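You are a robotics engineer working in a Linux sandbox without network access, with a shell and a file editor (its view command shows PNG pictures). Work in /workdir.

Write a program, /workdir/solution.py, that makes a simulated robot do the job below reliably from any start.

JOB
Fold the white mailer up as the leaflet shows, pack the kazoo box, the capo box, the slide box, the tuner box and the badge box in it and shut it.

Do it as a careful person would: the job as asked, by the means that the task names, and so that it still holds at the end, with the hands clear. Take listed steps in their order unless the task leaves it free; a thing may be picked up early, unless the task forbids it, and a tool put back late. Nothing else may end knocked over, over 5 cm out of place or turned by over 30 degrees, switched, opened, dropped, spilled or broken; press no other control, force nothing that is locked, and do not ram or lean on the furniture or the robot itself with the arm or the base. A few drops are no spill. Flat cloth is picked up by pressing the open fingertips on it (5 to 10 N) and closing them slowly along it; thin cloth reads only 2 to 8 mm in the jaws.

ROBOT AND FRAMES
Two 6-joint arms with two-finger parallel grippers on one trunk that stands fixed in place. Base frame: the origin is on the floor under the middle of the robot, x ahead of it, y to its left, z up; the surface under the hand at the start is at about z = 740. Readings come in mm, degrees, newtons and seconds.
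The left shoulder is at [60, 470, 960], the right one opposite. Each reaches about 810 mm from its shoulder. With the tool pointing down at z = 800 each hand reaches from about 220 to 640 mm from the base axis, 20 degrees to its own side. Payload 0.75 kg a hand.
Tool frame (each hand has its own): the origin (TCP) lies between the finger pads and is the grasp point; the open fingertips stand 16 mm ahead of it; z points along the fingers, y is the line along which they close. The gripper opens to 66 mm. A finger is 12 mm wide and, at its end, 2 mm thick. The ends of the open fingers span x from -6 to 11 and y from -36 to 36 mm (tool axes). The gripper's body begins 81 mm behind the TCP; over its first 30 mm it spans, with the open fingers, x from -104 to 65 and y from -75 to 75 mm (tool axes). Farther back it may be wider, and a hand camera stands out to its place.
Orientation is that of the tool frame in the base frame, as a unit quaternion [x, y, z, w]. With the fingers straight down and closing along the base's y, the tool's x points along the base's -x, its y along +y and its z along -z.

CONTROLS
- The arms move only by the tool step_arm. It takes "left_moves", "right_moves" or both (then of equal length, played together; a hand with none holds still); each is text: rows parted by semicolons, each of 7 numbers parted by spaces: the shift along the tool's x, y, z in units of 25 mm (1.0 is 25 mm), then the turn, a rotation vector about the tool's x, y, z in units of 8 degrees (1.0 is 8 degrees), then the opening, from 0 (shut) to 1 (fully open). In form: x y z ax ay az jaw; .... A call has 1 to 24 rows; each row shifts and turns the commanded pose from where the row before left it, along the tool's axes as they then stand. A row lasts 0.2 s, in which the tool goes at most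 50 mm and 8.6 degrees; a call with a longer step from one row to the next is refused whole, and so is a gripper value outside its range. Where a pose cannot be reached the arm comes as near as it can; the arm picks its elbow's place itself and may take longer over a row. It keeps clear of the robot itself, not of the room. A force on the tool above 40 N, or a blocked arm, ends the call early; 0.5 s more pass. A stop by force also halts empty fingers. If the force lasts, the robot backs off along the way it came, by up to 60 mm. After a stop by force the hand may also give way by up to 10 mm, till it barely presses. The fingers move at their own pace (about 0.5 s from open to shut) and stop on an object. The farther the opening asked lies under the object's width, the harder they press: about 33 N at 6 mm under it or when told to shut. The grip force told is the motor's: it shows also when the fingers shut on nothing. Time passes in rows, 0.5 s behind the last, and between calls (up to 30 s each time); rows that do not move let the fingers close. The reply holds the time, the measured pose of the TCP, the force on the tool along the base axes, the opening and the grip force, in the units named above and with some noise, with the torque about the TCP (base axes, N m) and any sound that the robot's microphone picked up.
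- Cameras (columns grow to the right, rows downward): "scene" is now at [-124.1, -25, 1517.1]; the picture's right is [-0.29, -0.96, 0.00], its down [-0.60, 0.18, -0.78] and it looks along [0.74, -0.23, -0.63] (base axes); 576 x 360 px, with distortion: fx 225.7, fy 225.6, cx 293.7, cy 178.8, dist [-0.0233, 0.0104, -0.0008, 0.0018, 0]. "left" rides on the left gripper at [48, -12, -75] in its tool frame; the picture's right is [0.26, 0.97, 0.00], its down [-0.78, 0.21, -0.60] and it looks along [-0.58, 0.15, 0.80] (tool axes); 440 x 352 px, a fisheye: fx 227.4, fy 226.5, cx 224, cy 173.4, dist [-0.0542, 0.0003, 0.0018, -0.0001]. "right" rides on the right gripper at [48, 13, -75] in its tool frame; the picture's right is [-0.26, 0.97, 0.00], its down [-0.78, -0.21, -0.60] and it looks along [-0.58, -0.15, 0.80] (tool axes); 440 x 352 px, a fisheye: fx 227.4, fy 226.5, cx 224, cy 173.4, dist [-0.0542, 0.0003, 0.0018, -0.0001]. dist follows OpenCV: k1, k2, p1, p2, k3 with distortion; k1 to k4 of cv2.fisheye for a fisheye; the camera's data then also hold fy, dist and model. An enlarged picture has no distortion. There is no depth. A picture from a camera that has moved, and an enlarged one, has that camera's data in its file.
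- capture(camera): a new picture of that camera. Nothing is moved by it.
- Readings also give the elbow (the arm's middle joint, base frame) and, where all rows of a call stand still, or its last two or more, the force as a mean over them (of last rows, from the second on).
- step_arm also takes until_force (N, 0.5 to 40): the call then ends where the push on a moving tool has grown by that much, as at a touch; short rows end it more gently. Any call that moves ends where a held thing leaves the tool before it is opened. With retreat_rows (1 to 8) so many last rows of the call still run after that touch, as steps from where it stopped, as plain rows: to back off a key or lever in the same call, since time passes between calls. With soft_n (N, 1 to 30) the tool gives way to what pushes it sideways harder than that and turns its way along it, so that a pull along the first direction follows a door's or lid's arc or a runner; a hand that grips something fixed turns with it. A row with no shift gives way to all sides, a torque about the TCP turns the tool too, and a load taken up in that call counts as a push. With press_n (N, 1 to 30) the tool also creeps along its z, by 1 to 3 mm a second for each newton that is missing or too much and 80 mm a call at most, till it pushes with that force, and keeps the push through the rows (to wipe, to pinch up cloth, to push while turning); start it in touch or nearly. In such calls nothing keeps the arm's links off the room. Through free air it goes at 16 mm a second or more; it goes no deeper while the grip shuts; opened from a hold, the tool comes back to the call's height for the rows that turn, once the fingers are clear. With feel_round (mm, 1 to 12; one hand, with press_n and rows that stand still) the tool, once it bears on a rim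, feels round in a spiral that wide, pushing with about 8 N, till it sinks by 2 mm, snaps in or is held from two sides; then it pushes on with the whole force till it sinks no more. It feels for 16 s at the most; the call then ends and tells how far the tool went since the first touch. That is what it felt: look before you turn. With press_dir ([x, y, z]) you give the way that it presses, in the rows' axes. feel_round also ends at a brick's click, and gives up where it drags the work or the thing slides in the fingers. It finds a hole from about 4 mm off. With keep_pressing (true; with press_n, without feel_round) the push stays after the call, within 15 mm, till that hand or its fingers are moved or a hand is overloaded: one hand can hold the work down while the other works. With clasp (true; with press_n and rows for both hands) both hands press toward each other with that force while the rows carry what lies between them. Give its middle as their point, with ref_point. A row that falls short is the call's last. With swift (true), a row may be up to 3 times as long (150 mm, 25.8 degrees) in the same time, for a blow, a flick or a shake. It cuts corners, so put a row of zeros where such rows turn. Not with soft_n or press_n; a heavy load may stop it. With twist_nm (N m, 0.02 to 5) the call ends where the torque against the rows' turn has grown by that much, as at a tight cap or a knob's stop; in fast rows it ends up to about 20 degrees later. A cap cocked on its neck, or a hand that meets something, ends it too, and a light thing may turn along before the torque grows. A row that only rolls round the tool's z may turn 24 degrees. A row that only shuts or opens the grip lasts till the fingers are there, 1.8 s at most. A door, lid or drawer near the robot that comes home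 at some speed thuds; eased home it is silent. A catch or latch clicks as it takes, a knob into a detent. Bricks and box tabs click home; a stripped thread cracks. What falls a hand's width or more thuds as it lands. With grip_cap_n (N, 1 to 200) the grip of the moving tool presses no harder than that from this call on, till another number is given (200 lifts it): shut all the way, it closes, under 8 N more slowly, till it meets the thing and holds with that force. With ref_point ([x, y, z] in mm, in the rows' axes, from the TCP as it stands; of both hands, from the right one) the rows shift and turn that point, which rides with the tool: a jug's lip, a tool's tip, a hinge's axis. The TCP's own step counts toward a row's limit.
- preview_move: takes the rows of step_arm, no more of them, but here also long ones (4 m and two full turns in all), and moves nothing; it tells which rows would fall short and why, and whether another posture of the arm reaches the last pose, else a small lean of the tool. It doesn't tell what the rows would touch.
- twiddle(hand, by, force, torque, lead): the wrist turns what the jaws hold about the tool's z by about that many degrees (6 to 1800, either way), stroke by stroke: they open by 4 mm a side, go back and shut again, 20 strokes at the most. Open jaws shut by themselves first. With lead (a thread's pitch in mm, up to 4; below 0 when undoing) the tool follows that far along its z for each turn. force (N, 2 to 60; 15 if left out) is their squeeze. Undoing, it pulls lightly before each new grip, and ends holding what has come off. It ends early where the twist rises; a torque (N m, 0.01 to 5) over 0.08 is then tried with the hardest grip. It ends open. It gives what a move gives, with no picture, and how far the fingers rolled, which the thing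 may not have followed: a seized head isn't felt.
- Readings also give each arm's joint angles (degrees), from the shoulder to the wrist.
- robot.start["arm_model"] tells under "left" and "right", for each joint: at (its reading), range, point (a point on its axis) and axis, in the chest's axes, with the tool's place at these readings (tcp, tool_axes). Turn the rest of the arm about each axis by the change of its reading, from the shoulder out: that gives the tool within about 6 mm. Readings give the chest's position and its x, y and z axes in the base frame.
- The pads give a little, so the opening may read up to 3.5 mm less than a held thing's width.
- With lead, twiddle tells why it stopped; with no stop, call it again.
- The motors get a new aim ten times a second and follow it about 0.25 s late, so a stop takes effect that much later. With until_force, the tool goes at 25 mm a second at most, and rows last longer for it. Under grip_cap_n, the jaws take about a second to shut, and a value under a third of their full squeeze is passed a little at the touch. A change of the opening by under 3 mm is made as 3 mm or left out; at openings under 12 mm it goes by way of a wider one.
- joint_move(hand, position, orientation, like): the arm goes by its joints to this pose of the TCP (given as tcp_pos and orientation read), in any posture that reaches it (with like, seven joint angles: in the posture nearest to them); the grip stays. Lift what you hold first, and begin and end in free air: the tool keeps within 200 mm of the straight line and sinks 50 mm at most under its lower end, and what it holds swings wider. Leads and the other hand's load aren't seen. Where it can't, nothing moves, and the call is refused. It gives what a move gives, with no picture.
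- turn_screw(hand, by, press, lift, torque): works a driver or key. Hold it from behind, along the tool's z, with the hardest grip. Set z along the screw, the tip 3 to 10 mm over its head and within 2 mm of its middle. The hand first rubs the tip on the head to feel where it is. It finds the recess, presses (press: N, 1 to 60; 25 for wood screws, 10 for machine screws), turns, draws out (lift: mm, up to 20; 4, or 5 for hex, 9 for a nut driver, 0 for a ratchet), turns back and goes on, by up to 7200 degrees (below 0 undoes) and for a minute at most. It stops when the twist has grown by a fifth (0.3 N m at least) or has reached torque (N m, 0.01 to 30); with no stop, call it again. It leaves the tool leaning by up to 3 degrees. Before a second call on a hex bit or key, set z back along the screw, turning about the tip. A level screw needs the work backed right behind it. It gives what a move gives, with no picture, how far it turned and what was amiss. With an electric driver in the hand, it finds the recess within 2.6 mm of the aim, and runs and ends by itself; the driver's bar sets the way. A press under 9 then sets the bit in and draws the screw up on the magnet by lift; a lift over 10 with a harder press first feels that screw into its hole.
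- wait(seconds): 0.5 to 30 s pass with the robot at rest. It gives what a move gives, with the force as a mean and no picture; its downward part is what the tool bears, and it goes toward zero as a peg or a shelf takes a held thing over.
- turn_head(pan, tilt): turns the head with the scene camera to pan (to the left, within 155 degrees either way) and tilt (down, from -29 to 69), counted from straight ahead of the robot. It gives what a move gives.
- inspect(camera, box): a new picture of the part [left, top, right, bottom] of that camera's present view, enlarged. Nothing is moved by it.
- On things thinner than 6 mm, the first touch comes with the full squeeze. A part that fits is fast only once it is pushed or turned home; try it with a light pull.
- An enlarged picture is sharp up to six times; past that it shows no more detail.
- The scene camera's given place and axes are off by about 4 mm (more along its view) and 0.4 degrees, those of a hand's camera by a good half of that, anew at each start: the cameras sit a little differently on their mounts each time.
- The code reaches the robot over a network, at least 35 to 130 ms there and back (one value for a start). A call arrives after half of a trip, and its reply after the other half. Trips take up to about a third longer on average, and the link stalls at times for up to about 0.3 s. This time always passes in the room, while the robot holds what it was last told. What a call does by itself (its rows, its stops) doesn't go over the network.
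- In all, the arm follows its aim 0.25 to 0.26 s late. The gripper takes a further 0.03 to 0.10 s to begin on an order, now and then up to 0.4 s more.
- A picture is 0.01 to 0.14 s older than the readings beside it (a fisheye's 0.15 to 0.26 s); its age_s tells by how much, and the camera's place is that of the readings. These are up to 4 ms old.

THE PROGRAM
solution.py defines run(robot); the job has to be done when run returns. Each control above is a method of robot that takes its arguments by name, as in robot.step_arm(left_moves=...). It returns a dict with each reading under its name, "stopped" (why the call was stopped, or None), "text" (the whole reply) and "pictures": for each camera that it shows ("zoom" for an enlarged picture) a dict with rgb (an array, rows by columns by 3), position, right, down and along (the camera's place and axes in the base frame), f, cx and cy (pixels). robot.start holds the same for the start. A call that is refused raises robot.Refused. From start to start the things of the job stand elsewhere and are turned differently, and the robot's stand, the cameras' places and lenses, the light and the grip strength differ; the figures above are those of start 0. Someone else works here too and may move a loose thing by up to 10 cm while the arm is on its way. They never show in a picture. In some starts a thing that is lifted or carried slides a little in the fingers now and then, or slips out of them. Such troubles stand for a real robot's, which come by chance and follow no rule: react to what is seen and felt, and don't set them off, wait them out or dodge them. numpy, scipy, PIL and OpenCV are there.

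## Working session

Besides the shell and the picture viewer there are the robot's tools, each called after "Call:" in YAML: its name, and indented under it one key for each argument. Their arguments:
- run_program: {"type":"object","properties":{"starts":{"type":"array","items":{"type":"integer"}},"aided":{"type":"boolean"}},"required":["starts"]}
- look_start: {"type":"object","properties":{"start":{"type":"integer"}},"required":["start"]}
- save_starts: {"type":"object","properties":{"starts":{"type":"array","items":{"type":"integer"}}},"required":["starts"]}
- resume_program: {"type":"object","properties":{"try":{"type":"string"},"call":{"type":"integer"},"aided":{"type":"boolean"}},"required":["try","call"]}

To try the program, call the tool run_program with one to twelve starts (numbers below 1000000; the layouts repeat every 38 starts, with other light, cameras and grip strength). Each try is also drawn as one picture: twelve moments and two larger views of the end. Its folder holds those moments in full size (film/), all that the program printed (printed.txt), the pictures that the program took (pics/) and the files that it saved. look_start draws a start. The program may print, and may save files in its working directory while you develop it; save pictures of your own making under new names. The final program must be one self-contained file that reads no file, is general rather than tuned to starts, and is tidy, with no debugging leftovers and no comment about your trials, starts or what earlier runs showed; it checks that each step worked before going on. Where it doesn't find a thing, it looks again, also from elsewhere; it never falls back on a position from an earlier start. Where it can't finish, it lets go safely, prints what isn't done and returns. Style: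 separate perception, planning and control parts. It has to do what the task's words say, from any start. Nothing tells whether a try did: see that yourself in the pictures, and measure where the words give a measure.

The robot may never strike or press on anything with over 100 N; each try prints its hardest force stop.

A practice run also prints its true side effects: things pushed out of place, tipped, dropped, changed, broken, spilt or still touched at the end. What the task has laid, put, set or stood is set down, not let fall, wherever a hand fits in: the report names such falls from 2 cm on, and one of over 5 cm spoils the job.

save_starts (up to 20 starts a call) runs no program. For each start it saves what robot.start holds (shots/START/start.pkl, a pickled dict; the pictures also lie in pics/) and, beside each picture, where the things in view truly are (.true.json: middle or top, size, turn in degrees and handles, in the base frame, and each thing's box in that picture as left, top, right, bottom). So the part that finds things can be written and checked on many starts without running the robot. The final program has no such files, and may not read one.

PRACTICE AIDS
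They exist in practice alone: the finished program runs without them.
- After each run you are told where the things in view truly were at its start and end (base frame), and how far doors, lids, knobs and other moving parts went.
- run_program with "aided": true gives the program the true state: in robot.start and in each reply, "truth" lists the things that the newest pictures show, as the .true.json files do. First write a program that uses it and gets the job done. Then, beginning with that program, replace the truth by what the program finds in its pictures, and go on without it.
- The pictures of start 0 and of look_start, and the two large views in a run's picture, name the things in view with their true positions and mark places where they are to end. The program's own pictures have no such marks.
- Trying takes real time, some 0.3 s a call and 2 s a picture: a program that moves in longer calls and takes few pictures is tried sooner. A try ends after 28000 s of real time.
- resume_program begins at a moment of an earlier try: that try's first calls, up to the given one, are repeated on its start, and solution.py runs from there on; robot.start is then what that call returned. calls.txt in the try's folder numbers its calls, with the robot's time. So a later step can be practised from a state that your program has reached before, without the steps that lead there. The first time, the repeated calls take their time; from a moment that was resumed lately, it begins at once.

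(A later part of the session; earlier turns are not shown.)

Call:
run_program:
  starts: [0,6,11,21]
  aided: true

```text
start 0: the program ran to its end; ended at 2436 s after 1396 calls; force stops 2, the hardest at 45 N; side effects: none; picture: runs/072_start0/film.png
truly, at the start (base frame, mm): white mailer middle [492.0, -301.0, 741.0], turned -165.0 degrees; kazoo box middle [610.0, 35.0, 760.0], turned -129.0 degrees; white mailer inside top [492.0, -303.0, 743.0], turned -165.0 degrees; capo box middle [556.0, 84.0, 759.0], turned -136.0 degrees; slide box middle [501.0, 133.0, 761.0], turned -127.0 degrees; tuner box middle [473.0, 217.0, 760.0], turned -135.0 degrees; badge box middle [414.0, 151.0, 758.0], turned -128.0 degrees; white mailer right front ear middle [333.0, -222.0, 741.0], turned to -0.0 degrees (shut 90.0, open 0.0); white mailer inner wall middle [446.0, -130.0, 741.0], turned to -0.0 degrees (shut 90.0, open 0.0); white mailer wall top middle [453.0, -158.0, 741.0], turned to -0.0 degrees (shut 90.0, open 0.0); white mailer front wall middle [461.0, -187.0, 741.0], turned to -0.0 degrees (shut 90.0, open 0.0); order board middle [522.0, 114.0, 744.0], turned -132.0 degrees; white mailer right side middle [363.0, -335.0, 741.0], turned to 0.0 degrees (shut 90.0, open 0.0); white mailer left front ear middle [590.0, -153.0, 741.0], turned to -0.0 degrees (shut 90.0, open 0.0); white mailer right back ear middle [393.0, -449.0, 741.0], turned to 0.0 degrees (shut 90.0, open 0.0); white mailer left side middle [620.0, -267.0, 741.0], turned to 0.0 degrees (shut 90.0, open 0.0)
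truly, at the end (base frame, mm): white mailer middle [480.0, -166.0, 741.0], turned 174.0 degrees; kazoo box middle [544.0, -173.0, 754.0], turned -98.0 degrees; white mailer inside top [480.0, -168.0, 743.0], turned 174.0 degrees; capo box middle [482.0, -198.0, 753.0], turned -95.0 degrees; slide box middle [407.0, -190.0, 755.0], turned 84.0 degrees; tuner box middle [423.0, -122.0, 754.0], turned 173.0 degrees; badge box middle [484.0, -125.0, 752.0], turned -97.0 degrees; white mailer lid flap middle [457.0, -400.0, 918.0], turned to 48.8 degrees (shut 90.0, open 0.0); white mailer right lid wing middle [361.0, -332.0, 840.0], turned to 89.4 degrees (shut 90.0, open 0.0); white mailer lid middle [461.0, -357.0, 825.0], turned to 42.1 degrees (shut 90.0, open 0.0); white mailer left lid wing middle [567.0, -353.0, 840.0], turned to 80.9 degrees (shut 90.0, open 0.0); white mailer right back ear middle [394.0, -247.0, 768.0], turned to 88.2 degrees (shut 90.0, open 0.0); white mailer back wall middle [468.0, -283.0, 748.0], turned to 13.6 degrees (shut 90.0, open 0.0)
truly, parts that move: white mailer right front ear turns from 90 (shut) to 0 (open) degrees: -0 at the start, -3.9 to 115.5 on the way, 89.6 at the end; white mailer inner wall turns from 90 (shut) to 0 (open) degrees: -0 at the start, -1.3 to 108.6 on the way, 91.1 at the end; white mailer wall top turns from 90 (shut) to 0 (open) degrees: -0 at the start, -0.1 to 98.3 on the way, 88.1 at the end; white mailer front wall turns from 90 (shut) to 0 (open) degrees: -0 at the start, -0.2 to 90.5 on the way, 89.5 at the end; white mailer right side turns from 90 (shut) to 0 (open) degrees: 0 at the start, 0 to 135.6 on the way, 89.6 at the end; white mailer left front ear turns from 90 (shut) to 0 (open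) degrees: -0 at the start, -7.5 to 118.4 on the way, 89.6 at the end; white mailer right back ear turns from 90 (shut) to 0 (open) degrees: 0 at the start, -4 to 134 on the way, 88.2 at the end; white mailer left side turns from 90 (shut) to 0 (open) degrees: 0 at the start, 0 to 140 on the way, 89.1 at the end
lid: the lid stands at 45 degrees only
lid: the lid stands at 85 degrees only
lid: the lid stands at 84 degrees only
lid: the lid stands at 41 degrees only
STOP call 1124 stopped in row 1 (right hand): the force on the tool passed its limit at 40 N (the readings are from after the
lid: stopped in row 1 (right hand): the force on the tool passed its limit at 40 N (the reading
STOP call 1142 stopped in row 4 (right hand): the force on the tool passed its limit at 45 N (the readings are from after the
lid: stopped in row 4 (right hand): the force on the tool passed its limit at 45 N (the reading
back wall: the back wall stands at 14 degrees only
back wall: the back wall stands at 14 degrees only
back wall: the back wall stands at 14 degrees only
back wall: the back wall stands at 14 degrees only
back wall: the back wall stands at 14 degrees only
back wall: the back wall stands at 14 degrees only
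back wall: the back wall stands at 14 degrees only
Stopping: back wall keeps failing. Not done: back wall, lid.

start 6: the program ran to its end; ended at 546 s after 340 calls; force stops 6, the hardest at 51 N; side effects: none; picture: runs/072_start6/film.png
truly, at the start (base frame, mm): white mailer middle [302.0, -416.0, 741.0], turned 156.0 degrees; kazoo box middle [217.0, 66.0, 760.0], turned 102.0 degrees; white mailer inside top [301.0, -418.0, 743.0], turned 156.0 degrees; capo box middle [289.0, 77.0, 759.0], turned 95.0 degrees; slide box middle [361.0, 88.0, 761.0], turned 104.0 degrees; tuner box middle [444.0, 56.0, 760.0], turned 96.0 degrees; badge box middle [430.0, 143.0, 758.0], turned 103.0 degrees; white mailer front wall middle [350.0, -308.0, 741.0], turned to -0.0 degrees (shut 90.0, open 0.0); order board middle [333.0, 84.0, 744.0], turned 99.0 degrees; white mailer wall top middle [362.0, -281.0, 741.0], turned to -0.0 degrees (shut 90.0, open 0.0); white mailer inner wall middle [374.0, -254.0, 741.0], turned to 0.0 degrees (shut 90.0, open 0.0); white mailer left front ear middle [471.0, -363.0, 741.0], turned to -0.0 degrees (shut 90.0, open 0.0); white mailer right front ear middle [228.0, -255.0, 741.0], turned to -0.0 degrees (shut 90.0, open 0.0); white mailer left side middle [423.0, -471.0, 741.0], turned to 0.0 degrees (shut 90.0, open 0.0); white mailer right side middle [180.0, -362.0, 741.0], turned to 0.0 degrees (shut 90.0, open 0.0); mailer leaflet middle [619.0, -315.0, 873.0], turned -74.0 degrees
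truly, at the end (base frame, mm): white mailer middle [409.0, -397.0, 741.0], turned -172.0 degrees; kazoo box middle [217.0, 66.0, 760.0], turned 102.0 degrees; white mailer inside top [410.0, -399.0, 743.0], turned -172.0 degrees; capo box middle [289.0, 77.0, 759.0], turned 95.0 degrees; slide box middle [361.0, 88.0, 761.0], turned 104.0 degrees; tuner box middle [444.0, 56.0, 760.0], turned 96.0 degrees; badge box middle [430.0, 143.0, 758.0], turned 103.0 degrees; white mailer right back ear middle [294.0, -532.0, 743.0], turned to 0.1 degrees (shut 90.0, open 0.0); white mailer right lid wing middle [321.0, -647.0, 742.0], turned to 0.1 degrees (shut 90.0, open 0.0); white mailer right side middle [278.0, -416.0, 743.0], turned to 4.2 degrees (shut 90.0, open 0.0); white mailer back wall middle [426.0, -514.0, 742.0], turned to 0.0 degrees (shut 90.0, open 0.0); white mailer lid middle [442.0, -626.0, 742.0], turned to -0.0 degrees (shut 90.0, open 0.0); white mailer left back ear middle [537.0, -497.0, 767.0], turned to -1.1 degrees (shut 90.0, open 0.0); white mailer right front ear middle [261.0, -299.0, 744.0], turned to 0.3 degrees (shut 90.0, open 0.0); white mailer left side middle [520.0, -381.0, 768.0], turned to 77.9 degrees (shut 90.0, open 0.0); white mailer lid flap middle [457.0, -733.0, 741.0], turned to 0.0 degrees (shut 90.0, open 0.0)
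truly, parts that move: white mailer front wall turns from 90 (shut) to 0 (open) degrees: -0 at the start, -0 to 0.4 on the way, 0.2 at the end; white mailer wall top turns from 90 (shut) to 0 (open) degrees: -0 at the start, -0.1 to -0 on the way, -0.1 at the end; white mailer inner wall turns from 90 (shut) to 0 (open) degrees: 0 at the start, 0 to 0 on the way, -0 at the end; white mailer left front ear turns from 90 (shut) to 0 (open) degrees: -0 at the start, -10.5 to 3 on the way, 1.5 at the end; white mailer right front ear turns from 90 (shut) to 0 (open) degrees: -0 at the start, -0 to 0.4 on the way, 0.3 at the end; white mailer left side turns from 90 (shut) to 0 (open) degrees: 0 at the start, 0 to 139.1 on the way, 77.9 at the end; white mailer right side turns from 90 (shut) to 0 (open) degrees: 0 at the start, 0 to 4.2 on the way, 4.2 at the end; white mailer back wall turns from 90 (shut) to 0 (open) degrees: -0 at the start, -0.5 to 0.2 on the way, 0 at the end
near wall: the far wall stands at 1 degrees only
STOP call 231 stopped in row 2 (right hand): the force on the tool passed its limit at 50 N (the readings are from after the
near wall: stopped in row 2 (right hand): the force on the tool passed its limit at 50 N (the reading
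STOP call 243 stopped in row 4 (right hand): the force on the tool passed its limit at 43 N (the readings are from after the
near wall: stopped in row 4 (right hand): the force on the tool passed its limit at 43 N (the reading
STOP call 255 stopped in row 2 (right hand): the force on the tool passed its limit at 51 N (the readings are from after the
near wall: stopped in row 2 (right hand): the force on the tool passed its limit at 51 N (the reading
STOP call 309 stopped in row 2 (right hand): the force on the tool passed its limit at 44 N (the readings are from after the
near wall: stopped in row 2 (right hand): the force on the tool passed its limit at 44 N (the reading
STOP call 323 stopped in row 2 (right hand): the force on the tool passed its limit at 46 N (the readings are from after the
near wall: stopped in row 2 (right hand): the force on the tool passed its limit at 46 N (the reading
STOP call 336 stopped in row 5 (right hand): the force on the tool passed its limit at 46 N (the readings are from after the
near wall: stopped in row 5 (right hand): the force on the tool passed its limit at 46 N (the reading
Stopping: near wall keeps failing. Not done: near wall, far front ear, far back ear, near front ear, near back ear, wall top, front wall, latch, far wing, near wing, flap, back wall, packing, lid.

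start 11: the program ran to its end; ended at 2392 s after 1419 calls; force stops 2, the hardest at 42 N; side effects: none; picture: runs/072_start11/film.png
truly, at the start (base frame, mm): white mailer middle [455.0, -205.0, 741.0], turned 173.0 degrees; kazoo box middle [346.0, 184.0, 760.0], turned 80.0 degrees; white mailer inside top [455.0, -206.0, 743.0], turned 173.0 degrees; capo box middle [417.0, 167.0, 759.0], turned 72.0 degrees; slide box middle [488.0, 149.0, 761.0], turned 82.0 degrees; tuner box middle [553.0, 89.0, 760.0], turned 74.0 degrees; badge box middle [573.0, 174.0, 758.0], turned 81.0 degrees; white mailer right side middle [323.0, -188.0, 741.0], turned to 0.0 degrees (shut 90.0, open 0.0); white mailer right front ear middle [338.0, -71.0, 741.0], turned to -0.0 degrees (shut 90.0, open 0.0); order board middle [461.0, 156.0, 744.0], turned 77.0 degrees; white mailer front wall middle [470.0, -87.0, 741.0], turned to -0.0 degrees (shut 90.0, open 0.0); white mailer right back ear middle [309.0, -304.0, 741.0], turned to 0.0 degrees (shut 90.0, open 0.0); white mailer wall top middle [474.0, -58.0, 741.0], turned to -0.0 degrees (shut 90.0, open 0.0); white mailer inner wall middle [478.0, -28.0, 741.0], turned to -0.0 degrees (shut 90.0, open 0.0); white mailer back wall middle [441.0, -322.0, 741.0], turned to -0.0 degrees (shut 90.0, open 0.0); white mailer left side middle [588.0, -221.0, 741.0], turned to 0.0 degrees (shut 90.0, open 0.0)
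truly, at the end (base frame, mm): white mailer middle [419.0, -182.0, 741.0], turned 179.0 degrees; kazoo box middle [479.0, -182.0, 754.0], turned 89.0 degrees; white mailer inside top [419.0, -183.0, 743.0], turned 179.0 degrees; capo box middle [420.0, -211.0, 753.0], turned 90.0 degrees; slide box middle [351.0, -219.0, 755.0], turned -90.0 degrees; tuner box middle [354.0, -145.0, 754.0], turned 0.0 degrees; badge box middle [419.0, -143.0, 752.0], turned -92.0 degrees; white mailer lid flap middle [414.0, -385.0, 924.0], turned to 74.6 degrees (shut 90.0, open 0.0); white mailer right lid wing middle [314.0, -344.0, 844.0], turned to 91.4 degrees (shut 90.0, open 0.0); white mailer lid middle [415.0, -363.0, 832.0], turned to 50.0 degrees (shut 90.0, open 0.0); white mailer left lid wing middle [518.0, -349.0, 844.0], turned to 87.8 degrees (shut 90.0, open 0.0); white mailer right back ear middle [340.0, -269.0, 768.0], turned to 87.9 degrees (shut 90.0, open 0.0); white mailer back wall middle [416.0, -299.0, 748.0], turned to 13.7 degrees (shut 90.0, open 0.0); white mailer left back ear middle [495.0, -273.0, 768.0], turned to 88.3 degrees (shut 90.0, open 0.0)
truly, parts that move: white mailer right side turns from 90 (shut) to 0 (open) degrees: 0 at the start, 0 to 143.2 on the way, 89.8 at the end; white mailer right front ear turns from 90 (shut) to 0 (open) degrees: -0 at the start, -16.2 to 120.8 on the way, 89.6 at the end; white mailer front wall turns from 90 (shut) to 0 (open) degrees: -0 at the start, -0.4 to 90.5 on the way, 89.5 at the end; white mailer right back ear turns from 90 (shut) to 0 (open) degrees: 0 at the start, -16.3 to 124.8 on the way, 87.9 at the end; white mailer wall top turns from 90 (shut) to 0 (open) degrees: -0 at the start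, -0.1 to 89.5 on the way, 88.4 at the end; white mailer inner wall turns from 90 (shut) to 0 (open) degrees: -0 at the start, -1.4 to 110.1 on the way, 90.8 at the end; white mailer back wall turns from 90 (shut) to 0 (open) degrees: -0 at the start, -1 to 90.5 on the way, 13.7 at the end; white mailer left side turns from 90 (shut) to 0 (open) degrees: 0 at the start, 0 to 138.8 on the way, 89.4 at the end
near wing: the near wing stands at 0 degrees only
packing: the kazoo box is not held
STOP call 1094 stopped in row 11 (right hand): the force on the tool passed its limit at 42 N (the readings are from after th
lid: stopped in row 11 (right hand): the force on the tool passed its limit at 42 N (the readin
lid: the lid stands at 46 degrees only
STOP call 1145 stopped in row 4 (right hand): the force on the tool passed its limit at 42 N (the readings are from after the
lid: stopped in row 4 (right hand): the force on the tool passed its limit at 42 N (the reading
back wall: the back wall stands at 16 degrees only
back wall: the back wall stands at 15 degrees only
back wall: the back wall stands at 15 degrees only
back wall: the back wall stands at 14 degrees only
back wall: the back wall stands at 14 degrees only
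back wall: the back wall stands at 14 degrees only
back wall: the back wall stands at 14 degrees only
Stopping: back wall keeps failing. Not done: back wall, lid.

start 21: the program ran to its end; ended at 2270 s after 1303 calls; force stops 9, the hardest at 53 N; side effects: none; picture: runs/072_start21/film.png
truly, at the start (base frame, mm): white mailer middle [374.0, -350.0, 741.0], turned 154.0 degrees; kazoo box middle [401.0, 201.0, 760.0], turned 9.0 degrees; white mailer inside top [373.0, -352.0, 743.0], turned 154.0 degrees; capo box middle [408.0, 129.0, 759.0], turned 2.0 degrees; slide box middle [415.0, 56.0, 761.0], turned 11.0 degrees; tuner box middle [379.0, -25.0, 760.0], turned 3.0 degrees; badge box middle [467.0, -16.0, 758.0], turned 10.0 degrees; order board middle [412.0, 84.0, 744.0], turned 6.0 degrees; white mailer right front ear middle [305.0, -186.0, 741.0], turned to -0.0 degrees (shut 90.0, open 0.0); white mailer front wall middle [425.0, -244.0, 741.0], turned to -0.0 degrees (shut 90.0, open 0.0); white mailer wall top middle [438.0, -217.0, 741.0], turned to -0.0 degrees (shut 90.0, open 0.0); white mailer inner wall middle [451.0, -190.0, 741.0], turned to -0.0 degrees (shut 90.0, open 0.0); white mailer right side middle [254.0, -292.0, 741.0], turned to 0.0 degrees (shut 90.0, open 0.0); orange cloth middle [607.0, 144.0, 757.0], its own corners [[582.0, 241.0, 741.0], [616.0, 168.0, 741.0], [694.0, 56.0, 741.0], [521.0, 135.0, 741.0]], 29% lying open; white mailer left front ear middle [545.0, -302.0, 741.0], turned to -0.0 degrees (shut 90.0, open 0.0); mailer leaflet middle [670.0, -249.0, 873.0], turned -88.0 degrees
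truly, at the end (base frame, mm): white mailer middle [438.0, -191.0, 741.0], turned -179.0 degrees; kazoo box middle [498.0, -196.0, 754.0], turned -91.0 degrees; white mailer inside top [438.0, -192.0, 743.0], turned -179.0 degrees; capo box middle [439.0, -225.0, 753.0], turned -88.0 degrees; slide box middle [376.0, -231.0, 755.0], turned -88.0 degrees; tuner box middle [371.0, -156.0, 754.0], turned 180.0 degrees; badge box middle [437.0, -151.0, 752.0], turned -90.0 degrees; white mailer lid flap middle [442.0, -422.0, 917.0], turned to 52.9 degrees (shut 90.0, open 0.0); white mailer right lid wing middle [337.0, -368.0, 839.0], turned to 85.2 degrees (shut 90.0, open 0.0); white mailer lid middle [441.0, -382.0, 824.0], turned to 45.2 degrees (shut 90.0, open 0.0); white mailer left lid wing middle [543.0, -365.0, 839.0], turned to 88.4 degrees (shut 90.0, open 0.0); white mailer right back ear middle [362.0, -281.0, 768.0], turned to 88.3 degrees (shut 90.0, open 0.0); white mailer back wall middle [440.0, -309.0, 747.0], turned to 11.5 degrees (shut 90.0, open 0.0)
truly, parts that move: white mailer right front ear turns from 90 (shut) to 0 (open) degrees: -0 at the start, -4 to 112.2 on the way, 89.6 at the end; white mailer front wall turns from 90 (shut) to 0 (open) degrees: -0 at the start, -0.2 to 90.5 on the way, 89.5 at the end; white mailer wall top turns from 90 (shut) to 0 (open) degrees: -0 at the start, -0.1 to 88.5 on the way, 86.1 at the end; white mailer inner wall turns from 90 (shut) to 0 (open) degrees: -0 at the start, -0.1 to 110.1 on the way, 93.1 at the end; white mailer right side turns from 90 (shut) to 0 (open) degrees: 0 at the start, 0 to 136.8 on the way, 89.6 at the end; white mailer left front ear turns from 90 (shut) to 0 (open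) degrees: -0 at the start, -8.2 to 116.9 on the way, 89.6 at the end; white mailer left side turns from 90 (shut) to 0 (open) degrees: 0 at the start, 0 to 140.5 on the way, 89 at the end; white mailer right back ear turns from 90 (shut) to 0 (open) degrees: 0 at the start, -4 to 117.4 on the way, 88.3 at the end
l passed its limit at 40 N (the readings are from after the
near wall: stopped in row 5 (right hand): the force on the tool passed its limit at 40 N (the reading
STOP call 437 stopped in row 1 (right hand): the force on the tool passed its limit at 42 N (the readings are from after the
far wing: stopped in row 1 (right hand): the force on the tool passed its limit at 42 N (the reading
STOP call 473 stopped in row 2 (right hand): the force on the tool passed its limit at 40 N (the readings are from after the
far wing: stopped in row 2 (right hand): the force on the tool passed its limit at 40 N (the reading
STOP call 487 stopped in row 2 (right hand): the force on the tool passed its limit at 46 N (the readings are from after the
far wing: stopped in row 2 (right hand): the force on the tool passed its limit at 46 N (the reading
packing: the slide box is not held
packing: the fingers did not get down beside the slide box
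lid: the lid stands at 51 degrees only
STOP call 984 stopped in row 1 (right hand): the force on the tool passed its limit at 49 N (the readings are from after the
lid: stopped in row 1 (right hand): the force on the tool passed its limit at 49 N (the reading
STOP call 1004 stopped in row 1 (right hand): the force on the tool passed its limit at 46 N (the readings are from after the
lid: stopped in row 1 (right hand): the force on the tool passed its limit at 46 N (the reading
STOP call 1020 stopped in row 4 (right hand): the force on the tool passed its limit at 53 N (the readings are from after the
lid: stopped in row 4 (right hand): the force on the tool passed its limit at 53 N (the reading
STOP call 1035 stopped in row 4 (right hand): the force on the tool passed its limit at 51 N (the readings are from after the
lid: stopped in row 4 (right hand): the force on the tool passed its limit at 51 N (the reading
STOP call 1054 stopped in row 1 (right hand): the force on the tool passed its limit at 41 N (the readings are from after the
lid: stopped in row 1 (right hand): the force on the tool passed its limit at 41 N (the reading
back wall: the back wall stands at 12 degrees only
back wall: the back wall stands at 12 degrees only
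back wall: the back wall stands at 12 degrees only
back wall: the back wall stands at 12 degrees only
back wall: the back wall stands at 12 degrees only
back wall: the back wall stands at 12 degrees only
back wall: the back wall stands at 12 degrees only
Stopping: back wall keeps failing. Not done: back wall, lid.
```

```bash
cd /workdir; cat runs/072_start6/notes.txt | cut -c1-150 | head -70; for s in 0 11 21; do echo == $s; grep -n -A22 -m1 close_lid runs/072_start$s/notes.txt | cut -c1-150; done
```

```text
calibrated right [-0.8  0.4 -0.2  2.5 -0.8 -1.7] @57
calibrated left [ 0.   0.6  0.2  0.3  3.4 -1.9] @102
  look 103 (295,-418,155.9)  
fold far wall @104 t=166
  look 106 (295,-418,155.8)  
  level -2.0
  look 127 (292,-417,155.5)  
SETBACK the far wall stands at 1 degrees only
let_go @128 t=199
  look 130 (292,-417,155.5)  
fold far wall @131 t=203
  look 133 (292,-417,155.5)  
  level -2.5
  look 153 (283,-411,154.7) fw=7 
fold far wall @154 t=232
  level -2.0
  look 173 (272,-406,154.2) fw=12 
fold far wall @174 t=258
  look 185 (263,-401,153.9) fw=29 
fold far wall @186 t=281
  look 198 (262,-400,154.0) fw=56 
fold far wall @199 t=307
  look 213 (256,-399,154.5) fw=78 
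move_mailer [ 401. -399.  188.] @214 t=334
  look 223 (401,-401,188.0)  
fold near wall @224 t=355
  look 227 (401,-401,188.2)  
STOP call 231 stopped in row 2 (right hand): the force on the tool passed its limit at 50 N (the readings are from after the
SETBACK stopped in row 2 (right hand): the force on the tool passed its limit at 50 N (the reading
let_go @232 t=371
  look 236 (401,-401,188.2)  
fold near wall @237 t=379
  look 239 (401,-401,188.2)  
STOP call 243 stopped in row 4 (right hand): the force on the tool passed its limit at 43 N (the readings are from after the
SETBACK stopped in row 4 (right hand): the force on the tool passed its limit at 43 N (the reading
let_go @244 t=391
  look 248 (401,-401,188.2)  
fold near wall @249 t=400
  look 251 (401,-401,188.2)  
STOP call 255 stopped in row 2 (right hand): the force on the tool passed its limit at 51 N (the readings are from after the
SETBACK stopped in row 2 (right hand): the force on the tool passed its limit at 51 N (the reading
let_go @256 t=412
  look 260 (401,-401,188.2)  
fold near wall @261 t=421
  look 263 (401,-401,188.2)  
  level -1.0
  look 286 (408,-400,188.5) nw=4 
move_mailer [ 401. -399.  188.] @287 t=456
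  look 290 (408,-400,188.3) ffe=3 
  look 300 (402,-399,188.1)  
fold near wall @301 t=479
  look 304 (402,-399,188.3)  
STOP call 309 stopped in row 2 (right hand): the force on the tool passed its limit at 44 N (the readings are from after the
SETBACK stopped in row 2 (right hand): the force on the tool passed its limit at 44 N (the reading
let_go @310 t=495
  look 314 (402,-399,188.3)  
fold near wall @315 t=504
  look 317 (402,-399,188.3)  
STOP call 323 stopped in row 2 (right hand): the force on the tool passed its limit at 46 N (the readings are from after the
SETBACK stopped in row 2 (right hand): the force on the tool passed its limit at 46 N (the reading
let_go @324 t=516
  look 328 (402,-399,188.3)  
fold near wall @329 t=525
  look 331 (402,-399,188.3)  
STOP call 336 stopped in row 5 (right hand): the force on the tool passed its limit at 46 N (the readings are from after the
SETBACK stopped in row 5 (right hand): the force on the tool passed its limit at 46 N (the reading
let_go @337 t=537
end 340 cpu 28
== 0
172:close_lid @952 t=1643
173-  look 955 (485,-172,182.9)  
174-  look 973 (486,-175,183.5) bw=90 l=67 nbe=90 
175-tuck_flap @975 t=1682
176-  look 990 (493,-179,184.7) wt=86 iw=94 bw=50 l=45 fl=75 fbe=88 
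177-SETBACK the lid stands at 45 degrees only
178-let_go @991 t=1717
179-  look 992 (493,-179,184.7)  
180-close_lid @993 t=1717
181-  look 996 (493,-179,184.5)  
182-  look 1011 (497,-180,186.5) bw=90 l=71 
183-tuck_flap @1012 t=1749
184-  look 1028 (502,-189,186.3) l=85 fl=33 nw=91 
185-SETBACK the lid stands at 85 degrees only
186-let_go @1031 t=1785
187-  look 1032 (502,-189,186.3)  
188-close_lid @1033 t=1785
189-  look 1037 (502,-189,186.3)  
190-  look 1047 (503,-196,186.1) l=83 fl=50 
191-tuck_flap @1048 t=1811
192-  look 1065 (505,-190,185.8) bw=88 fl=33 
193-SETBACK the lid stands at 84 degrees only
194-let_go @1068 t=1847
== 11
191:close_lid @1061 t=1771
192-  look 1064 (465,-139,190.4)  
193-  look 1081 (466,-141,191.5) bw=90 l=66 
194-tuck_flap @1083 t=1810
195-STOP call 1094 stopped in row 11 (right hand): the force on the tool passed its limit at 42 N (the readings are from after th
196-SETBACK stopped in row 11 (right hand): the force on the tool passed its limit at 42 N (the readin
197-let_go @1095 t=1831
198-  look 1099 (476,-142,191.9) wt=88 iw=92 bw=50 l=44 fl=75 
199-close_lid @1100 t=1843
200-  look 1103 (476,-142,191.8)  
201-  look 1116 (479,-142,193.6) bw=84 l=67 
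202-tuck_flap @1118 t=1873
203-  look 1133 (488,-146,194.3) bw=50 l=46 
204-SETBACK the lid stands at 46 degrees only
205-let_go @1135 t=1907
206-  look 1136 (488,-146,194.3)  
207-move_mailer [ 410. -180.  184.] @1137 t=1907
208-  look 1140 (488,-146,194.1) bw=46 l=50 
209-STOP call 1145 stopped in row 4 (right hand): the force on the tool passed its limit at 42 N (the readings are from after the
210-SETBACK stopped in row 4 (right hand): the force on the tool passed its limit at 42 N (the reading
211-let_go @1146 t=1922
212-  look 1151 (488,-145,193.9) l=53 
213-move_mailer [ 410. -180.  184.] @1152 t=1935
== 21
188:close_lid @930 t=1596
189-  look 933 (418,-203,183.3)  
190-  look 950 (419,-206,183.9) bw=90 l=66 
191-tuck_flap @952 t=1639
192-  look 968 (421,-214,184.7) wt=82 iw=97 bw=52 l=51 fl=38 nbe=88 
193-SETBACK the lid stands at 51 degrees only
194-let_go @969 t=1675
195-  look 970 (421,-214,184.7)  
196-close_lid @971 t=1675
197-  look 974 (421,-214,184.7)  
198-STOP call 984 stopped in row 1 (right hand): the force on the tool passed its limit at 49 N (the readings are from after the
199-SETBACK stopped in row 1 (right hand): the force on the tool passed its limit at 49 N (the reading
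200-let_go @985 t=1702
201-  look 991 (426,-213,187.6)  
202-close_lid @992 t=1718
203-  look 995 (426,-213,187.5)  
204-STOP call 1004 stopped in row 1 (right hand): the force on the tool passed its limit at 46 N (the readings are from after the
205-SETBACK stopped in row 1 (right hand): the force on the tool passed its limit at 46 N (the reading
206-let_go @1005 t=1744
207-  look 1011 (430,-212,189.5)  
208-move_mailer [ 425. -195.  184.] @1012 t=1761
209-  look 1015 (430,-212,189.6)  
210-STOP call 1020 stopped in row 4 (right hand): the force on the tool passed its limit at 53 N (the readings are from after the
```

```bash
cd /workdir; cat src/e2_strokes.py
```

```text
# ======================================================================================================
# Planning: the strokes of the hands, in the mailer's frame
# ======================================================================================================

AMPLE = 12.0        # leeway beyond which a place or variant is no better


def leaning(angle, toward):
    """A finger direction that is turned from straight down toward a level direction."""
    return toward * sind(angle) - Z * cosd(angle)


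class Stroke:
    """One hand's way of doing one thing to the mailer. It has variants, of which the first are preferred."""
    hand, variants = RIGHT, [1, -1]
    base, variant, arm = np.eye(4), None, None

    def keys(self):
        """Poses that outline the stroke."""
        raise NotImplementedError

    def merits(self, arms, room, poses):
        """The leeway of each variant for each pose of the mailer."""
        self.base, paths = np.eye(4), []
        for self.variant in self.variants:
            paths.append(self.keys())
        paths = np.array(paths)
        grazing = apply(paths, HAND_CORNERS)[..., 2].min((1, 2)) < 2
        leeway = in_batches(lambda some: ease(arms[self.hand], room, some[:, None, None] @ paths), poses, 200)
        return np.minimum(leeway, AMPLE) - 100 * grazing - 0.4 * np.arange(len(paths)) / 2

    def bind(self, arms, room, pose):
        """Picks the best variant, and from now on gives poses in the base frame."""
        merits = self.merits(arms, room, pose[None])[0]
        self.base, self.variant, self.arm = pose, self.variants[merits.argmax()], arms[self.hand]
        return self


class Straddle(Stroke):
    """One finger pins the card inside a hinge while the other takes the panel by its edge and folds it.

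    A low panel is lifted by leaning the hand with the edge stuck to the outer finger; a steep one is pushed over.
    The path is a list of (lean, opening). In a section across the hinge, u runs inward from it.
    """
    variants = [(sign, roll) for roll in (0, 8, -8, 16, -16, 24, -24) for sign in (1, -1)]
    FLAT, STEEP, LANDING_LEAN = 7, 43, -6.5

    def __init__(self, crease, angle):
        self.hinge, self.length, self.angle = hinge_frame(crease.panel), crease.length, angle
        self.flat, self.lifting = angle < self.FLAT, angle < self.STEEP
        if self.flat:
            self.variants = self.variants[:6]
        self.pin = min(64 + self.edge(angle)[0], self.length + 9)
        if self.lifting:
            self.pin = min(self.pin - 2.5, crease.widest_pin)
            self.path = self.lifting_path(crease.first_lean if self.flat else crease.lean)
        else:
            self.path = self.pushing_path(crease.overbend)

    def edge(self, angle, face=-1):
        """The section point of the panel's free edge, on its outer (-1) or inner (1) face."""
        return np.array([-self.length * cosd(angle) + face * CARD / 2 * sind(angle),
                         CARD / 2 + self.length * sind(angle) + face * CARD / 2 * cosd(angle)])

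    def lifting_path(self, last_lean):
        lean = np.arange(0, last_lean + 0.1, 1.5)
        height = max(self.length * sind(self.angle) - CARD, 0)
        u, z = self.pin + height * sind(lean), CARD / 2 + height * cosd(lean)
        along = z * sind(lean) - u * cosd(lean)
        opening = np.sqrt(np.maximum(along ** 2 - u ** 2 - z ** 2 + self.length ** 2, 0)) - along - 0.087 * height
        return list(zip(lean, np.minimum(opening, FULL_OPENING)))

    def pushing_path(self, last_angle):
        path, pin, radius = [], np.array([self.pin, CARD]), min(0.62 * self.length, 0.75 * self.pin)

        def from_finger(point, lean):
            return (point - pin) @ [-cosd(lean), sind(lean)], (point - pin) @ [sind(lean), cosd(lean)]

        def gap(angle, lean):
            across, up = from_finger(self.edge(angle, 1), lean)
            return across + 0.087 * up

        for angle in np.arange(self.angle, last_angle + 0.1, 3.0):
            outward = -np.array([sind(angle), cosd(angle)])
            touch = np.array([-radius * cosd(angle), CARD / 2 + radius * sind(angle)]) + CARD / 2 * outward - pin
            lean = np.clip(min((angle - max(self.angle, 60)) * 0.8, atand(touch[1], -touch[0])), 0, 46)
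            while angle > 120 and gap(angle, lean) < 2 and lean < 46:
                lean += 0.5
            if angle > 120 and gap(angle, lean) < 0:
                break
            across, up = from_finger(self.edge(angle), lean)
            opening = across - 0.087 * max(up, 0) if angle - lean < 95 else (
                (CARD / 2 - outward @ [self.pin, CARD / 2]) / (outward @ [-cosd(lean), sind(lean)]))
            path.append((lean, min(opening, FULL_OPENING)))
        return path

    def pad(self, opening):
        """The part of the inner finger that bears on the card."""
        sign, roll = self.variant
        return fingertip(sign, opening) - 6 * np.sign(roll) * X

    def at(self, lean=0.0, opening=FULL_OPENING, z=1.0, back=0.0):
        sign, roll = self.variant
        R = pointing(np.zeros(3), leaning(lean, -X), sign * X)[:3, :3] @ spin(1, roll)
        return self.base @ self.hinge @ frame(R, np.array([self.pin - back, 0, z]) - R @ self.pad(opening))

    def inward(self):
        return (self.base @ self.hinge)[:3, 0]

    def on_outer_finger(self, lean):
        return self.at(lean, z=max(-2 - FULL_OPENING * sind(lean), 1))

    def start_at(self, lean):
        """Makes the path begin at the lean at which both fingers were felt to bear."""
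        self.path = [(a + lean + 1.5, opening) for a, opening in self.path]

    def clear_path(self):
        """The path, as far as the arm can follow it and the gripper's body stays off the table."""
        poses = np.array([self.at(*step) for step in self.path])
        clear = (apply(poses, HAND_CORNERS)[..., 2].min(1) > TABLE + 5) & (joint_leeway(joint_path(self.arm, poses)) > -1)
        clear[:4] = True
        return np.array(self.path)[np.logical_and.accumulate(clear)]

    def way_back(self, path, pose, opening):
        """From where the hand has got to on the path, to the open hand nearly upright."""
        lean = atand(-self.inward() @ pose[:3, 2], -pose[2, 2])
        if self.lifting:
            steps = [(lean, d) for d in np.arange(min(opening, 65), FULL_OPENING, 3)]
            steps += [(a, FULL_OPENING) for a in np.arange(lean, 5, -5)]
        else:
            steps = [(lean, opening)] + [(a, d) for a, d in path[::-2] if d > opening]
        return np.array([(min(a, 45 + d / 8), d) for a, d in steps + [(steps[-1][0], FULL_OPENING)]])

    def keys(self):
        steps = [step for step in self.path if step[0] < 47]
        first = self.LANDING_LEAN if self.flat else 0
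        return [self.at(first, z=85), self.at(first, z=4)] + [self.at(*steps[i]) for i in (len(steps) // 3, 2 * len(steps) // 3, -1)]


class EarRoll(Stroke):
    """Pinches an ear from above and swings it far in, past where it is to rest."""
    OVERBEND, RADIUS, DEPTH, WALL = 158, 42, 13, 83

    def __init__(self, side, end, angles):
        self.name, self.wall, self.side, self.end = f'{side} {end} ear', f'{side} wall', SIDES[side], -1 if end == 'front' else 1
        self.angle = angles[self.name]
        held = np.array([self.side * (156.8 - self.DEPTH / 2), self.end * (EAR_Y + self.RADIUS), CARD / 2])
        drawn = apply(folded(self.name, angles), held) - apply(folded(self.name, {**angles, self.wall: self.WALL}), held)
        self.drawn = shift(*drawn[:2])

    def at(self, angle, depth=DEPTH):
        point = np.array([self.side * (156.8 - depth), self.end * (EAR_Y + self.RADIUS), CARD / 2])
        return (self.base @ self.drawn @ folded(self.name, {self.wall: self.WALL, self.name: angle})
                @ pointing(point, -self.side * X, self.variant * Z))

    def keys(self):
        return [self.at(self.angle, -50)] + [self.at(a) for a in np.linspace(self.angle, self.OVERBEND, 5)]


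class WallGrip(Stroke):
    """Pinches a side wall from above, to hold or to move the whole mailer."""
    variants = [(sign, lean) for lean in (0, 15, -15, 30, -30) for sign in (1, -1)]
    DEPTH = 23

    def __init__(self, side, y, angle, stations, last_angle=None):
        self.name, self.side, self.y, self.angle = f'{side} wall', SIDES[side], y, angle
        self.stations, self.last_angle = stations, last_angle or angle

    def at(self, angle=None, depth=DEPTH, moved=np.eye(4)):
        sign, lean = self.variant
        point = np.array([self.side * (SIDE_X + SIDE_LENGTH - depth), self.y, CARD / 2])
        return (self.base @ moved @ folded(self.name, {self.name: self.angle if angle is None else angle})
                @ pointing(point, -self.side * X * cosd(lean) - Y * sind(lean), sign * Z))

    def keys(self):
        last = self.at(self.last_angle, moved=self.stations[-1])
        return [shift(z=65) @ self.at(), *(self.at(moved=moved) for moved in self.stations), last, shift(z=65) @ last]


class Drag(Stroke):
    """Slides the flat blank with shut fingertips pressed on its base."""
    variants = [(heading, lean) for lean in (0, 25, -25) for heading in (0, 90, 180, 270)]

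    def __init__(self, stations):
        self.stations = stations

    def at(self, moved, z):
        heading, lean = self.variant
        R = spin(2, heading)
        return self.base @ moved @ pointing(np.array([0, 70, z]), leaning(lean, R @ X), R @ Y)

    def keys(self):
        return [self.at(self.stations[0], 80), self.at(self.stations[-1], 80)] + [self.at(moved, 4) for moved in self.stations]


class FrontRoll(Stroke):
    """The shut left fingers get under the creased end, lift the front wall and push the inner wall over it.

    Meanwhile the right hand may slide the tray toward the left arm. Steps are (u, z, share of the slide).
    """
    hand, variants = LEFT, [1]
    ALONG, LEAN = 72, 33

    def __init__(self, curl, slide):
        self.slide = slide
        if curl > 55:       # rolled before and sprung back: the front wall only has to be held upright
            self.approach = [(-135, 100, 0), (-115, 40, 0), (-80, 30, 0)]
            self.lift = [(-60, 32, 0.3), (-45, 34, 0.6), (-30, 37, 0.9), (-20, 40, 1)]
            self.erect, self.turn_in, self.leave = [(-4, 42, 1)], [], [(-30, 50, 1), (-60, 120, 1)]
            return
        end_u, end_z = -53 - 61 * cosd(curl), CARD / 2 + 61 * sind(curl)
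        touch = min(end_u - 5 + (end_z - 11.3) * 0.445, -100)
        self.approach = [(-135, 100, 0), (-130, 40, 0), (touch - 15, 9, 0)]
        self.lift = [(touch + 3, 9, 0), (touch + 11, 22, 0)] + self.arc(22, 82)
        self.erect, self.turn_in = self.arc(92, 102) + self.over(135, 155), self.over(165, 215)
        self.leave = [(15, 72, 1), (-60, 120, 1)]

    @staticmethod
    def arc(first, last):
        angle = np.arange(first, last + 1, 10)
        radius = np.interp(angle, [20, 35, 50, 75, 100], [92, 83, 78, 78, 86])
        return list(zip(-radius * cosd(angle), CARD / 2 + radius * sind(angle), np.interp(angle, [32, 62, 82], [0, 0.6, 1])))

    @staticmethod
    def over(first, last):
        return [(3 - 40 * cosd(a) - 4 * sind(a), 57 + 40 * sind(a) - 4 * cosd(a), 1) for a in range(first, last + 1, 10)]

    def fine_steps(self, steps):
        return np.vstack([np.linspace(a, b, int(norm(np.subtract(a, b) * [1, 1, self.slide]) / 5) + 2)[1:]
                          for a, b in zip(steps, steps[1:])])

    def moved(self, share):
        return shift(y=-self.slide * share)

    def at(self, u, z, share):
        return (self.base @ self.moved(share) @ hinge_frame('front wall')
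                @ pointing(np.array([u, -self.ALONG, z]), leaning(self.LEAN, X), Y))

    def keys(self):
        return [self.at(*step) for step in self.approach + self.lift[3::2] + (self.turn_in[1::2] or self.erect)]


class TuckIn(Stroke):
    """Straddles the front wall and draws the inner wall down against it. Steps are (u, z, lean, opening)."""
    variants = [-1]
    ALONG = -50
    HOVER = [(65, 125, 25, 66), (42, 90, 25, 66)]
    LAND = [(48, 50, 25, 66), (47, 40, 25, 66), (44, 31, 22, 66)]
    DRAW = [(44, 31, 22, 66), (37, 21, 15, 54), (27, 13, 10, 36), (18, 10, 5, 20), (9, 10, 0, 9)]

    def __init__(self, slide=0):
        self.moved = shift(y=-slide)

    def at(self, u, z, lean, opening):
        return self.base @ self.moved @ hinge_frame('front wall') @ pointing(
            np.array([u, -self.ALONG, z]), leaning(lean, -X), self.variant * X, fingertip(self.variant, opening))

    def rebase(self, pose):
        self.base, self.moved = pose, np.eye(4)

    def astride(self, u, z, lean=0):
        return self.at(u, z, lean, -1)

    def keys(self):
        return [self.at(*step) for step in self.HOVER + self.DRAW[::2]] + [self.astride(14, 100), self.astride(6, 7, 20)]


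class Clamp(Stroke):
    """The left hand holds the tray down by its near wall."""
    hand, variants = LEFT, [1]

    def at(self, depth, back=0):
        return self.base @ pointing(np.array([SIDE_X, -35 - back, 53.5 - depth]), leaning(42, Y), X)

    def keys(self):
        return [self.at(-70, 30), self.at(20), self.at(-40, 120)]


class EarFlatten(Stroke):
    """Sweeps a back ear flat against its side wall, so that it springs back to a right angle."""
    variants = [-1]
    OVERBEND = 184

    def __init__(self, side, angle):
        self.side, self.name, self.wall, self.angle = SIDES[side], f'{side} back ear', f'{side} wall', angle

    def at(self, angle, up=0):
        point = apply(folded(self.name, {self.wall: 89, self.name: angle}), [self.side * 156.8, EAR_Y + 40, -8])
        return self.base @ pointing(point + up * Z, leaning(15, -Y), self.variant * X, TIP - 18 * Z)

    def keys(self):
        return [self.at(self.angle - 16, 70)] + [self.at(a) for a in np.linspace(self.angle - 16, self.OVERBEND, 3)]


class LidLift(Stroke):
    """Pinches the tuck flap and swings the lid up by it, which creases the back wall."""
    variants = [(sign, lean) for lean in (0, 15, 30, 40) for sign in (1, -1)]
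    TOP, RELEASE = 95, 33

    def __init__(self, angles):
        self.flap, self.start = angles['flap'], angles['back wall']

    def at(self, angle, depth=18):
        sign, lean = self.variant
        angles = {'back wall': min(angle, 90), 'lid': max(angle - 90, 0), 'flap': self.flap - 12 * min(angle / 70, 1)}
        tension = folded('back wall', {'back wall': angle})[:3, 1] * 2 * min(angle / 20, 1)
        return self.base @ shift(*tension) @ folded('flap', angles) @ pointing(
            np.array([0, FLAP_Y + FLAP_LENGTH - depth, CARD / 2]), -X * sind(lean) - Y * cosd(lean), sign * Z)

    def keys(self):
        return [self.at(0, -55)] + [self.at(a) for a in (0, 25, 50, 65, 78, 90, self.TOP + 3)]


class LidPush(Stroke):
    """The shut right fingers push the lid over from behind.

    Steps are (back wall angle, lid angle, distance along the lid, lean of the hand, distance off the lid).
    """
    variants = [-1]
    SWEEP = [[(35, 2, 145, 70), (50, 4, 145, 66), (62, 6, 140, 62), (80, 8, 120, 60)], [(88, 14, 70, 58), (91, 28, 60, 45)],
             [(92, 50, 60, 25)], [(91, 60, 80, 12), (91, 65, 100, 10)]]

    def at(self, wall, lid, distance, lean, off=0):
        point = apply(folded('lid', {'back wall': wall, 'lid': lid}), [0, LID_Y + distance, -off])
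        return self.base @ pointing(point, leaning(lean, -Y), -X, TIP + 5 * X)

    def sweep_from(self, slope):
        parts = [[step for step in part if step[0] + step[1] > slope] for part in self.SWEEP[:-1]]
        return [part for part in parts if part] + self.SWEEP[-1:]

    def approach(self, wall, lid):
        lean = np.interp(wall + lid, [35, 90, 140], [70, 60, 25])
        return [shift(z=70) @ self.at(wall, lid, 260, lean, 25), self.at(wall, lid, 215, lean, 30),
                self.at(wall, lid, 145, lean, 15)]

    def keys(self):
        return self.approach(30, 0) + [self.at(*part[-1]) for part in self.SWEEP] + [self.at(91, 90, 100, 5)]


class FlapTuck(Stroke):
    """The shut left fingers first back up the tray, then push the tuck flap in behind the front wall."""
    hand, variants = LEFT, [1]

    def stop(self, y, z):
        return self.base @ pointing(np.array([20, y, z]), leaning(48, Y), X, TIP + 3 * X)

    def at(self, lid, distance, below):
        point = apply(folded('lid', {'back wall': 89, 'lid': lid}), [20, LID_Y + distance, CARD / 2 + below])
        return self.base @ pointing(point, leaning(52, Y), X)

    def keys(self):
        return [self.stop(-150, 110), self.stop(-95, 30), self.stop(-150, 50), self.at(65, 163, 29), self.at(81, 169, 17)]


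class Packing(Stroke):
    """Stands for putting things anywhere in the tray."""

    def keys(self):
        return [self.base @ pointing(np.array([x, y, z]), -Z, self.variant * X)
                for x, y in ((-68, 5), (62, -32), (62, 38)) for z in (9, 85)]
```

```bash
cd /workdir; cat src/e3_stations.py | sed -n 1,110p; ls runs/072_start0/film
```

```text
# ======================================================================================================
# Planning: where the mailer has to lie for each step
# ======================================================================================================

@dataclass
class Crease:
    """How a panel is folded by straddling its hinge."""
    panel: str
    length: float
    enough: float           # rest angle to reach
    overbend: float         # angle to which it is pushed for that
    squeeze: float          # N on the edge while lifting
    first_lean: float = 33
    lean: float = 52
    widest_pin: float = 14

    def gain(self, angle):
        """By how much a stroke raises the rest angle."""
        return np.interp(angle, [0, 20, 45, self.enough + 5], [13, 16, 20, 2])


CREASES = {crease.panel: crease for crease in (
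    [Crease(f'{side} wall', SIDE_LENGTH, 70, 155, 12.5) for side in SIDES]
    + [Crease(f'{side} wing', WING_LENGTH, 86, 172, 7.5) for side in SIDES]
    + [Crease('flap', FLAP_LENGTH, 66, 140, 11), Crease('wall top', 56, 18, 0, 7.5, 45, 45, 5.5)])}
EAR_FOLDED, EAR_SQUARE, BACK_WALL_CREASED, LID_SHUT = 60, 86, 18, 86
SLIDES = (0, 45, 90)
FOOTING = np.array([(-85, -75, 0), (85, -75, 0), (-60, 110, 0), (60, 110, 0.0)])


def roll_strokes(angles, slide):
    grip = WallGrip('near', 55, min(angles['near wall'] - 3, 75), [np.eye(4), shift(y=-slide)], 92)
    grip.variants = [(1, 25)]
    return [grip, FrontRoll(angles['wall top'] + angles['inner wall'], slide), TuckIn(slide)]


@dataclass
class Task:
    """What a step asks of the mailer's place."""
    ways: list              # alternatives, each a list of strokes
    footing: np.ndarray = field(default_factory=lambda: FOOTING)    # points that need the table under them

    def way_merits(self, arms, room, places):
        poses = lying(places)
        return np.array([np.min([stroke.merits(arms, room, poses).max(1) for stroke in way], 0) - 0.5 * i
                         for i, way in enumerate(self.ways)])

    def leeway(self, arms, room, places, angles):
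        """The leeway of hands and card at each place."""
        leeway = np.minimum(card_leeway(room, places, angles), room.inset(apply(lying(places), self.footing)).min(1) / 2)
        hopeful = leeway > -5
        leeway[~hopeful] = -50
        if hopeful.any():
            leeway[hopeful] = np.minimum(leeway[hopeful], self.way_merits(arms, room, places[hopeful]).max(0))
        return leeway


def card_leeway(room, places, angles):
    rims = shell(angles, rims_only=True)
    return in_batches(lambda some: room.clearance(apply(lying(some), rims)).min(1), places) / 2


def folding_task(name, angles):
    crease, now = CREASES[name], angles[name]
    stages = [now] + [angle for angle in (30, 55, 74) if now + 5 < angle < crease.enough + 4]
    fingers = grid([-crease.length - 8 if now < Straddle.FLAT else 0, 40], (-10, 10), [0])
    return Task([[Straddle(crease, angle) for angle in stages]], np.vstack([FOOTING, apply(hinge_frame(name), fingers)]))


def task_for(step, angles):
    if step in CREASES:
        return folding_task(step, angles)
    if step.endswith('ear'):
        return Task([[EarRoll(*step.split()[:2], angles)]])
    if step == 'front wall':
        return Task([roll_strokes(angles, slide) for slide in SLIDES])
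    if step == 'latch':
        return Task([[TuckIn()]])
    if step == 'back wall':
        return Task([[Clamp(), LidLift(angles)] + [EarFlatten(side, 70) for side in SIDES]])
    return Task([[Packing()] if step == 'packing' else [LidPush(), FlapTuck()]])


# The steps in their order, with the angles at which each leaves the card.
AGENDA = {
    'near wall': {'near wall': 75}, 'far wall': {'far wall': 75},
    'far front ear': {'far front ear': 75}, 'far back ear': {'far back ear': 75},
    'near front ear': {'near front ear': 75}, 'near back ear': {'near back ear': 75},
    'wall top': {'wall top': 22},
    'front wall': {'front wall': 90, 'wall top': 72, 'inner wall': 108, 'near wall': 89, 'far wall': 89,
                   'near front ear': 90, 'far front ear': 90},
    'latch': {'wall top': 80, 'inner wall': 100},
    'far wing': {'far wing': 90}, 'near wing': {'near wing': 90}, 'flap': {'flap': 70},
    'back wall': {'back wall': 30, 'flap': 66, 'near back ear': 90, 'far back ear': 90},
    'packing': {},
    'lid': {'back wall': 89, 'lid': 92, 'flap': 88}}
LID_PARTS = ('far wing', 'near wing', 'flap')
# Steps of one stage may be taken in any order.
STAGE = {step: stage for step in AGENDA for stage in ('near wall', 'far wall', 'ear', 'wing') if step.endswith(stage)}
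STAGE['far wall'] = 'near wall'


@dataclass
class Move:
    worth: float
    leeway: float
    place: np.ndarray
    stroke: Stroke


00_0s.png
01_50s.png
02_138s.png
03_216s.png
04_339s.png
05_650s.png
06_805s.png
07_1103s.png
08_1364s.png
09_1678s.png
10_2297s.png
11_2436s.png
```

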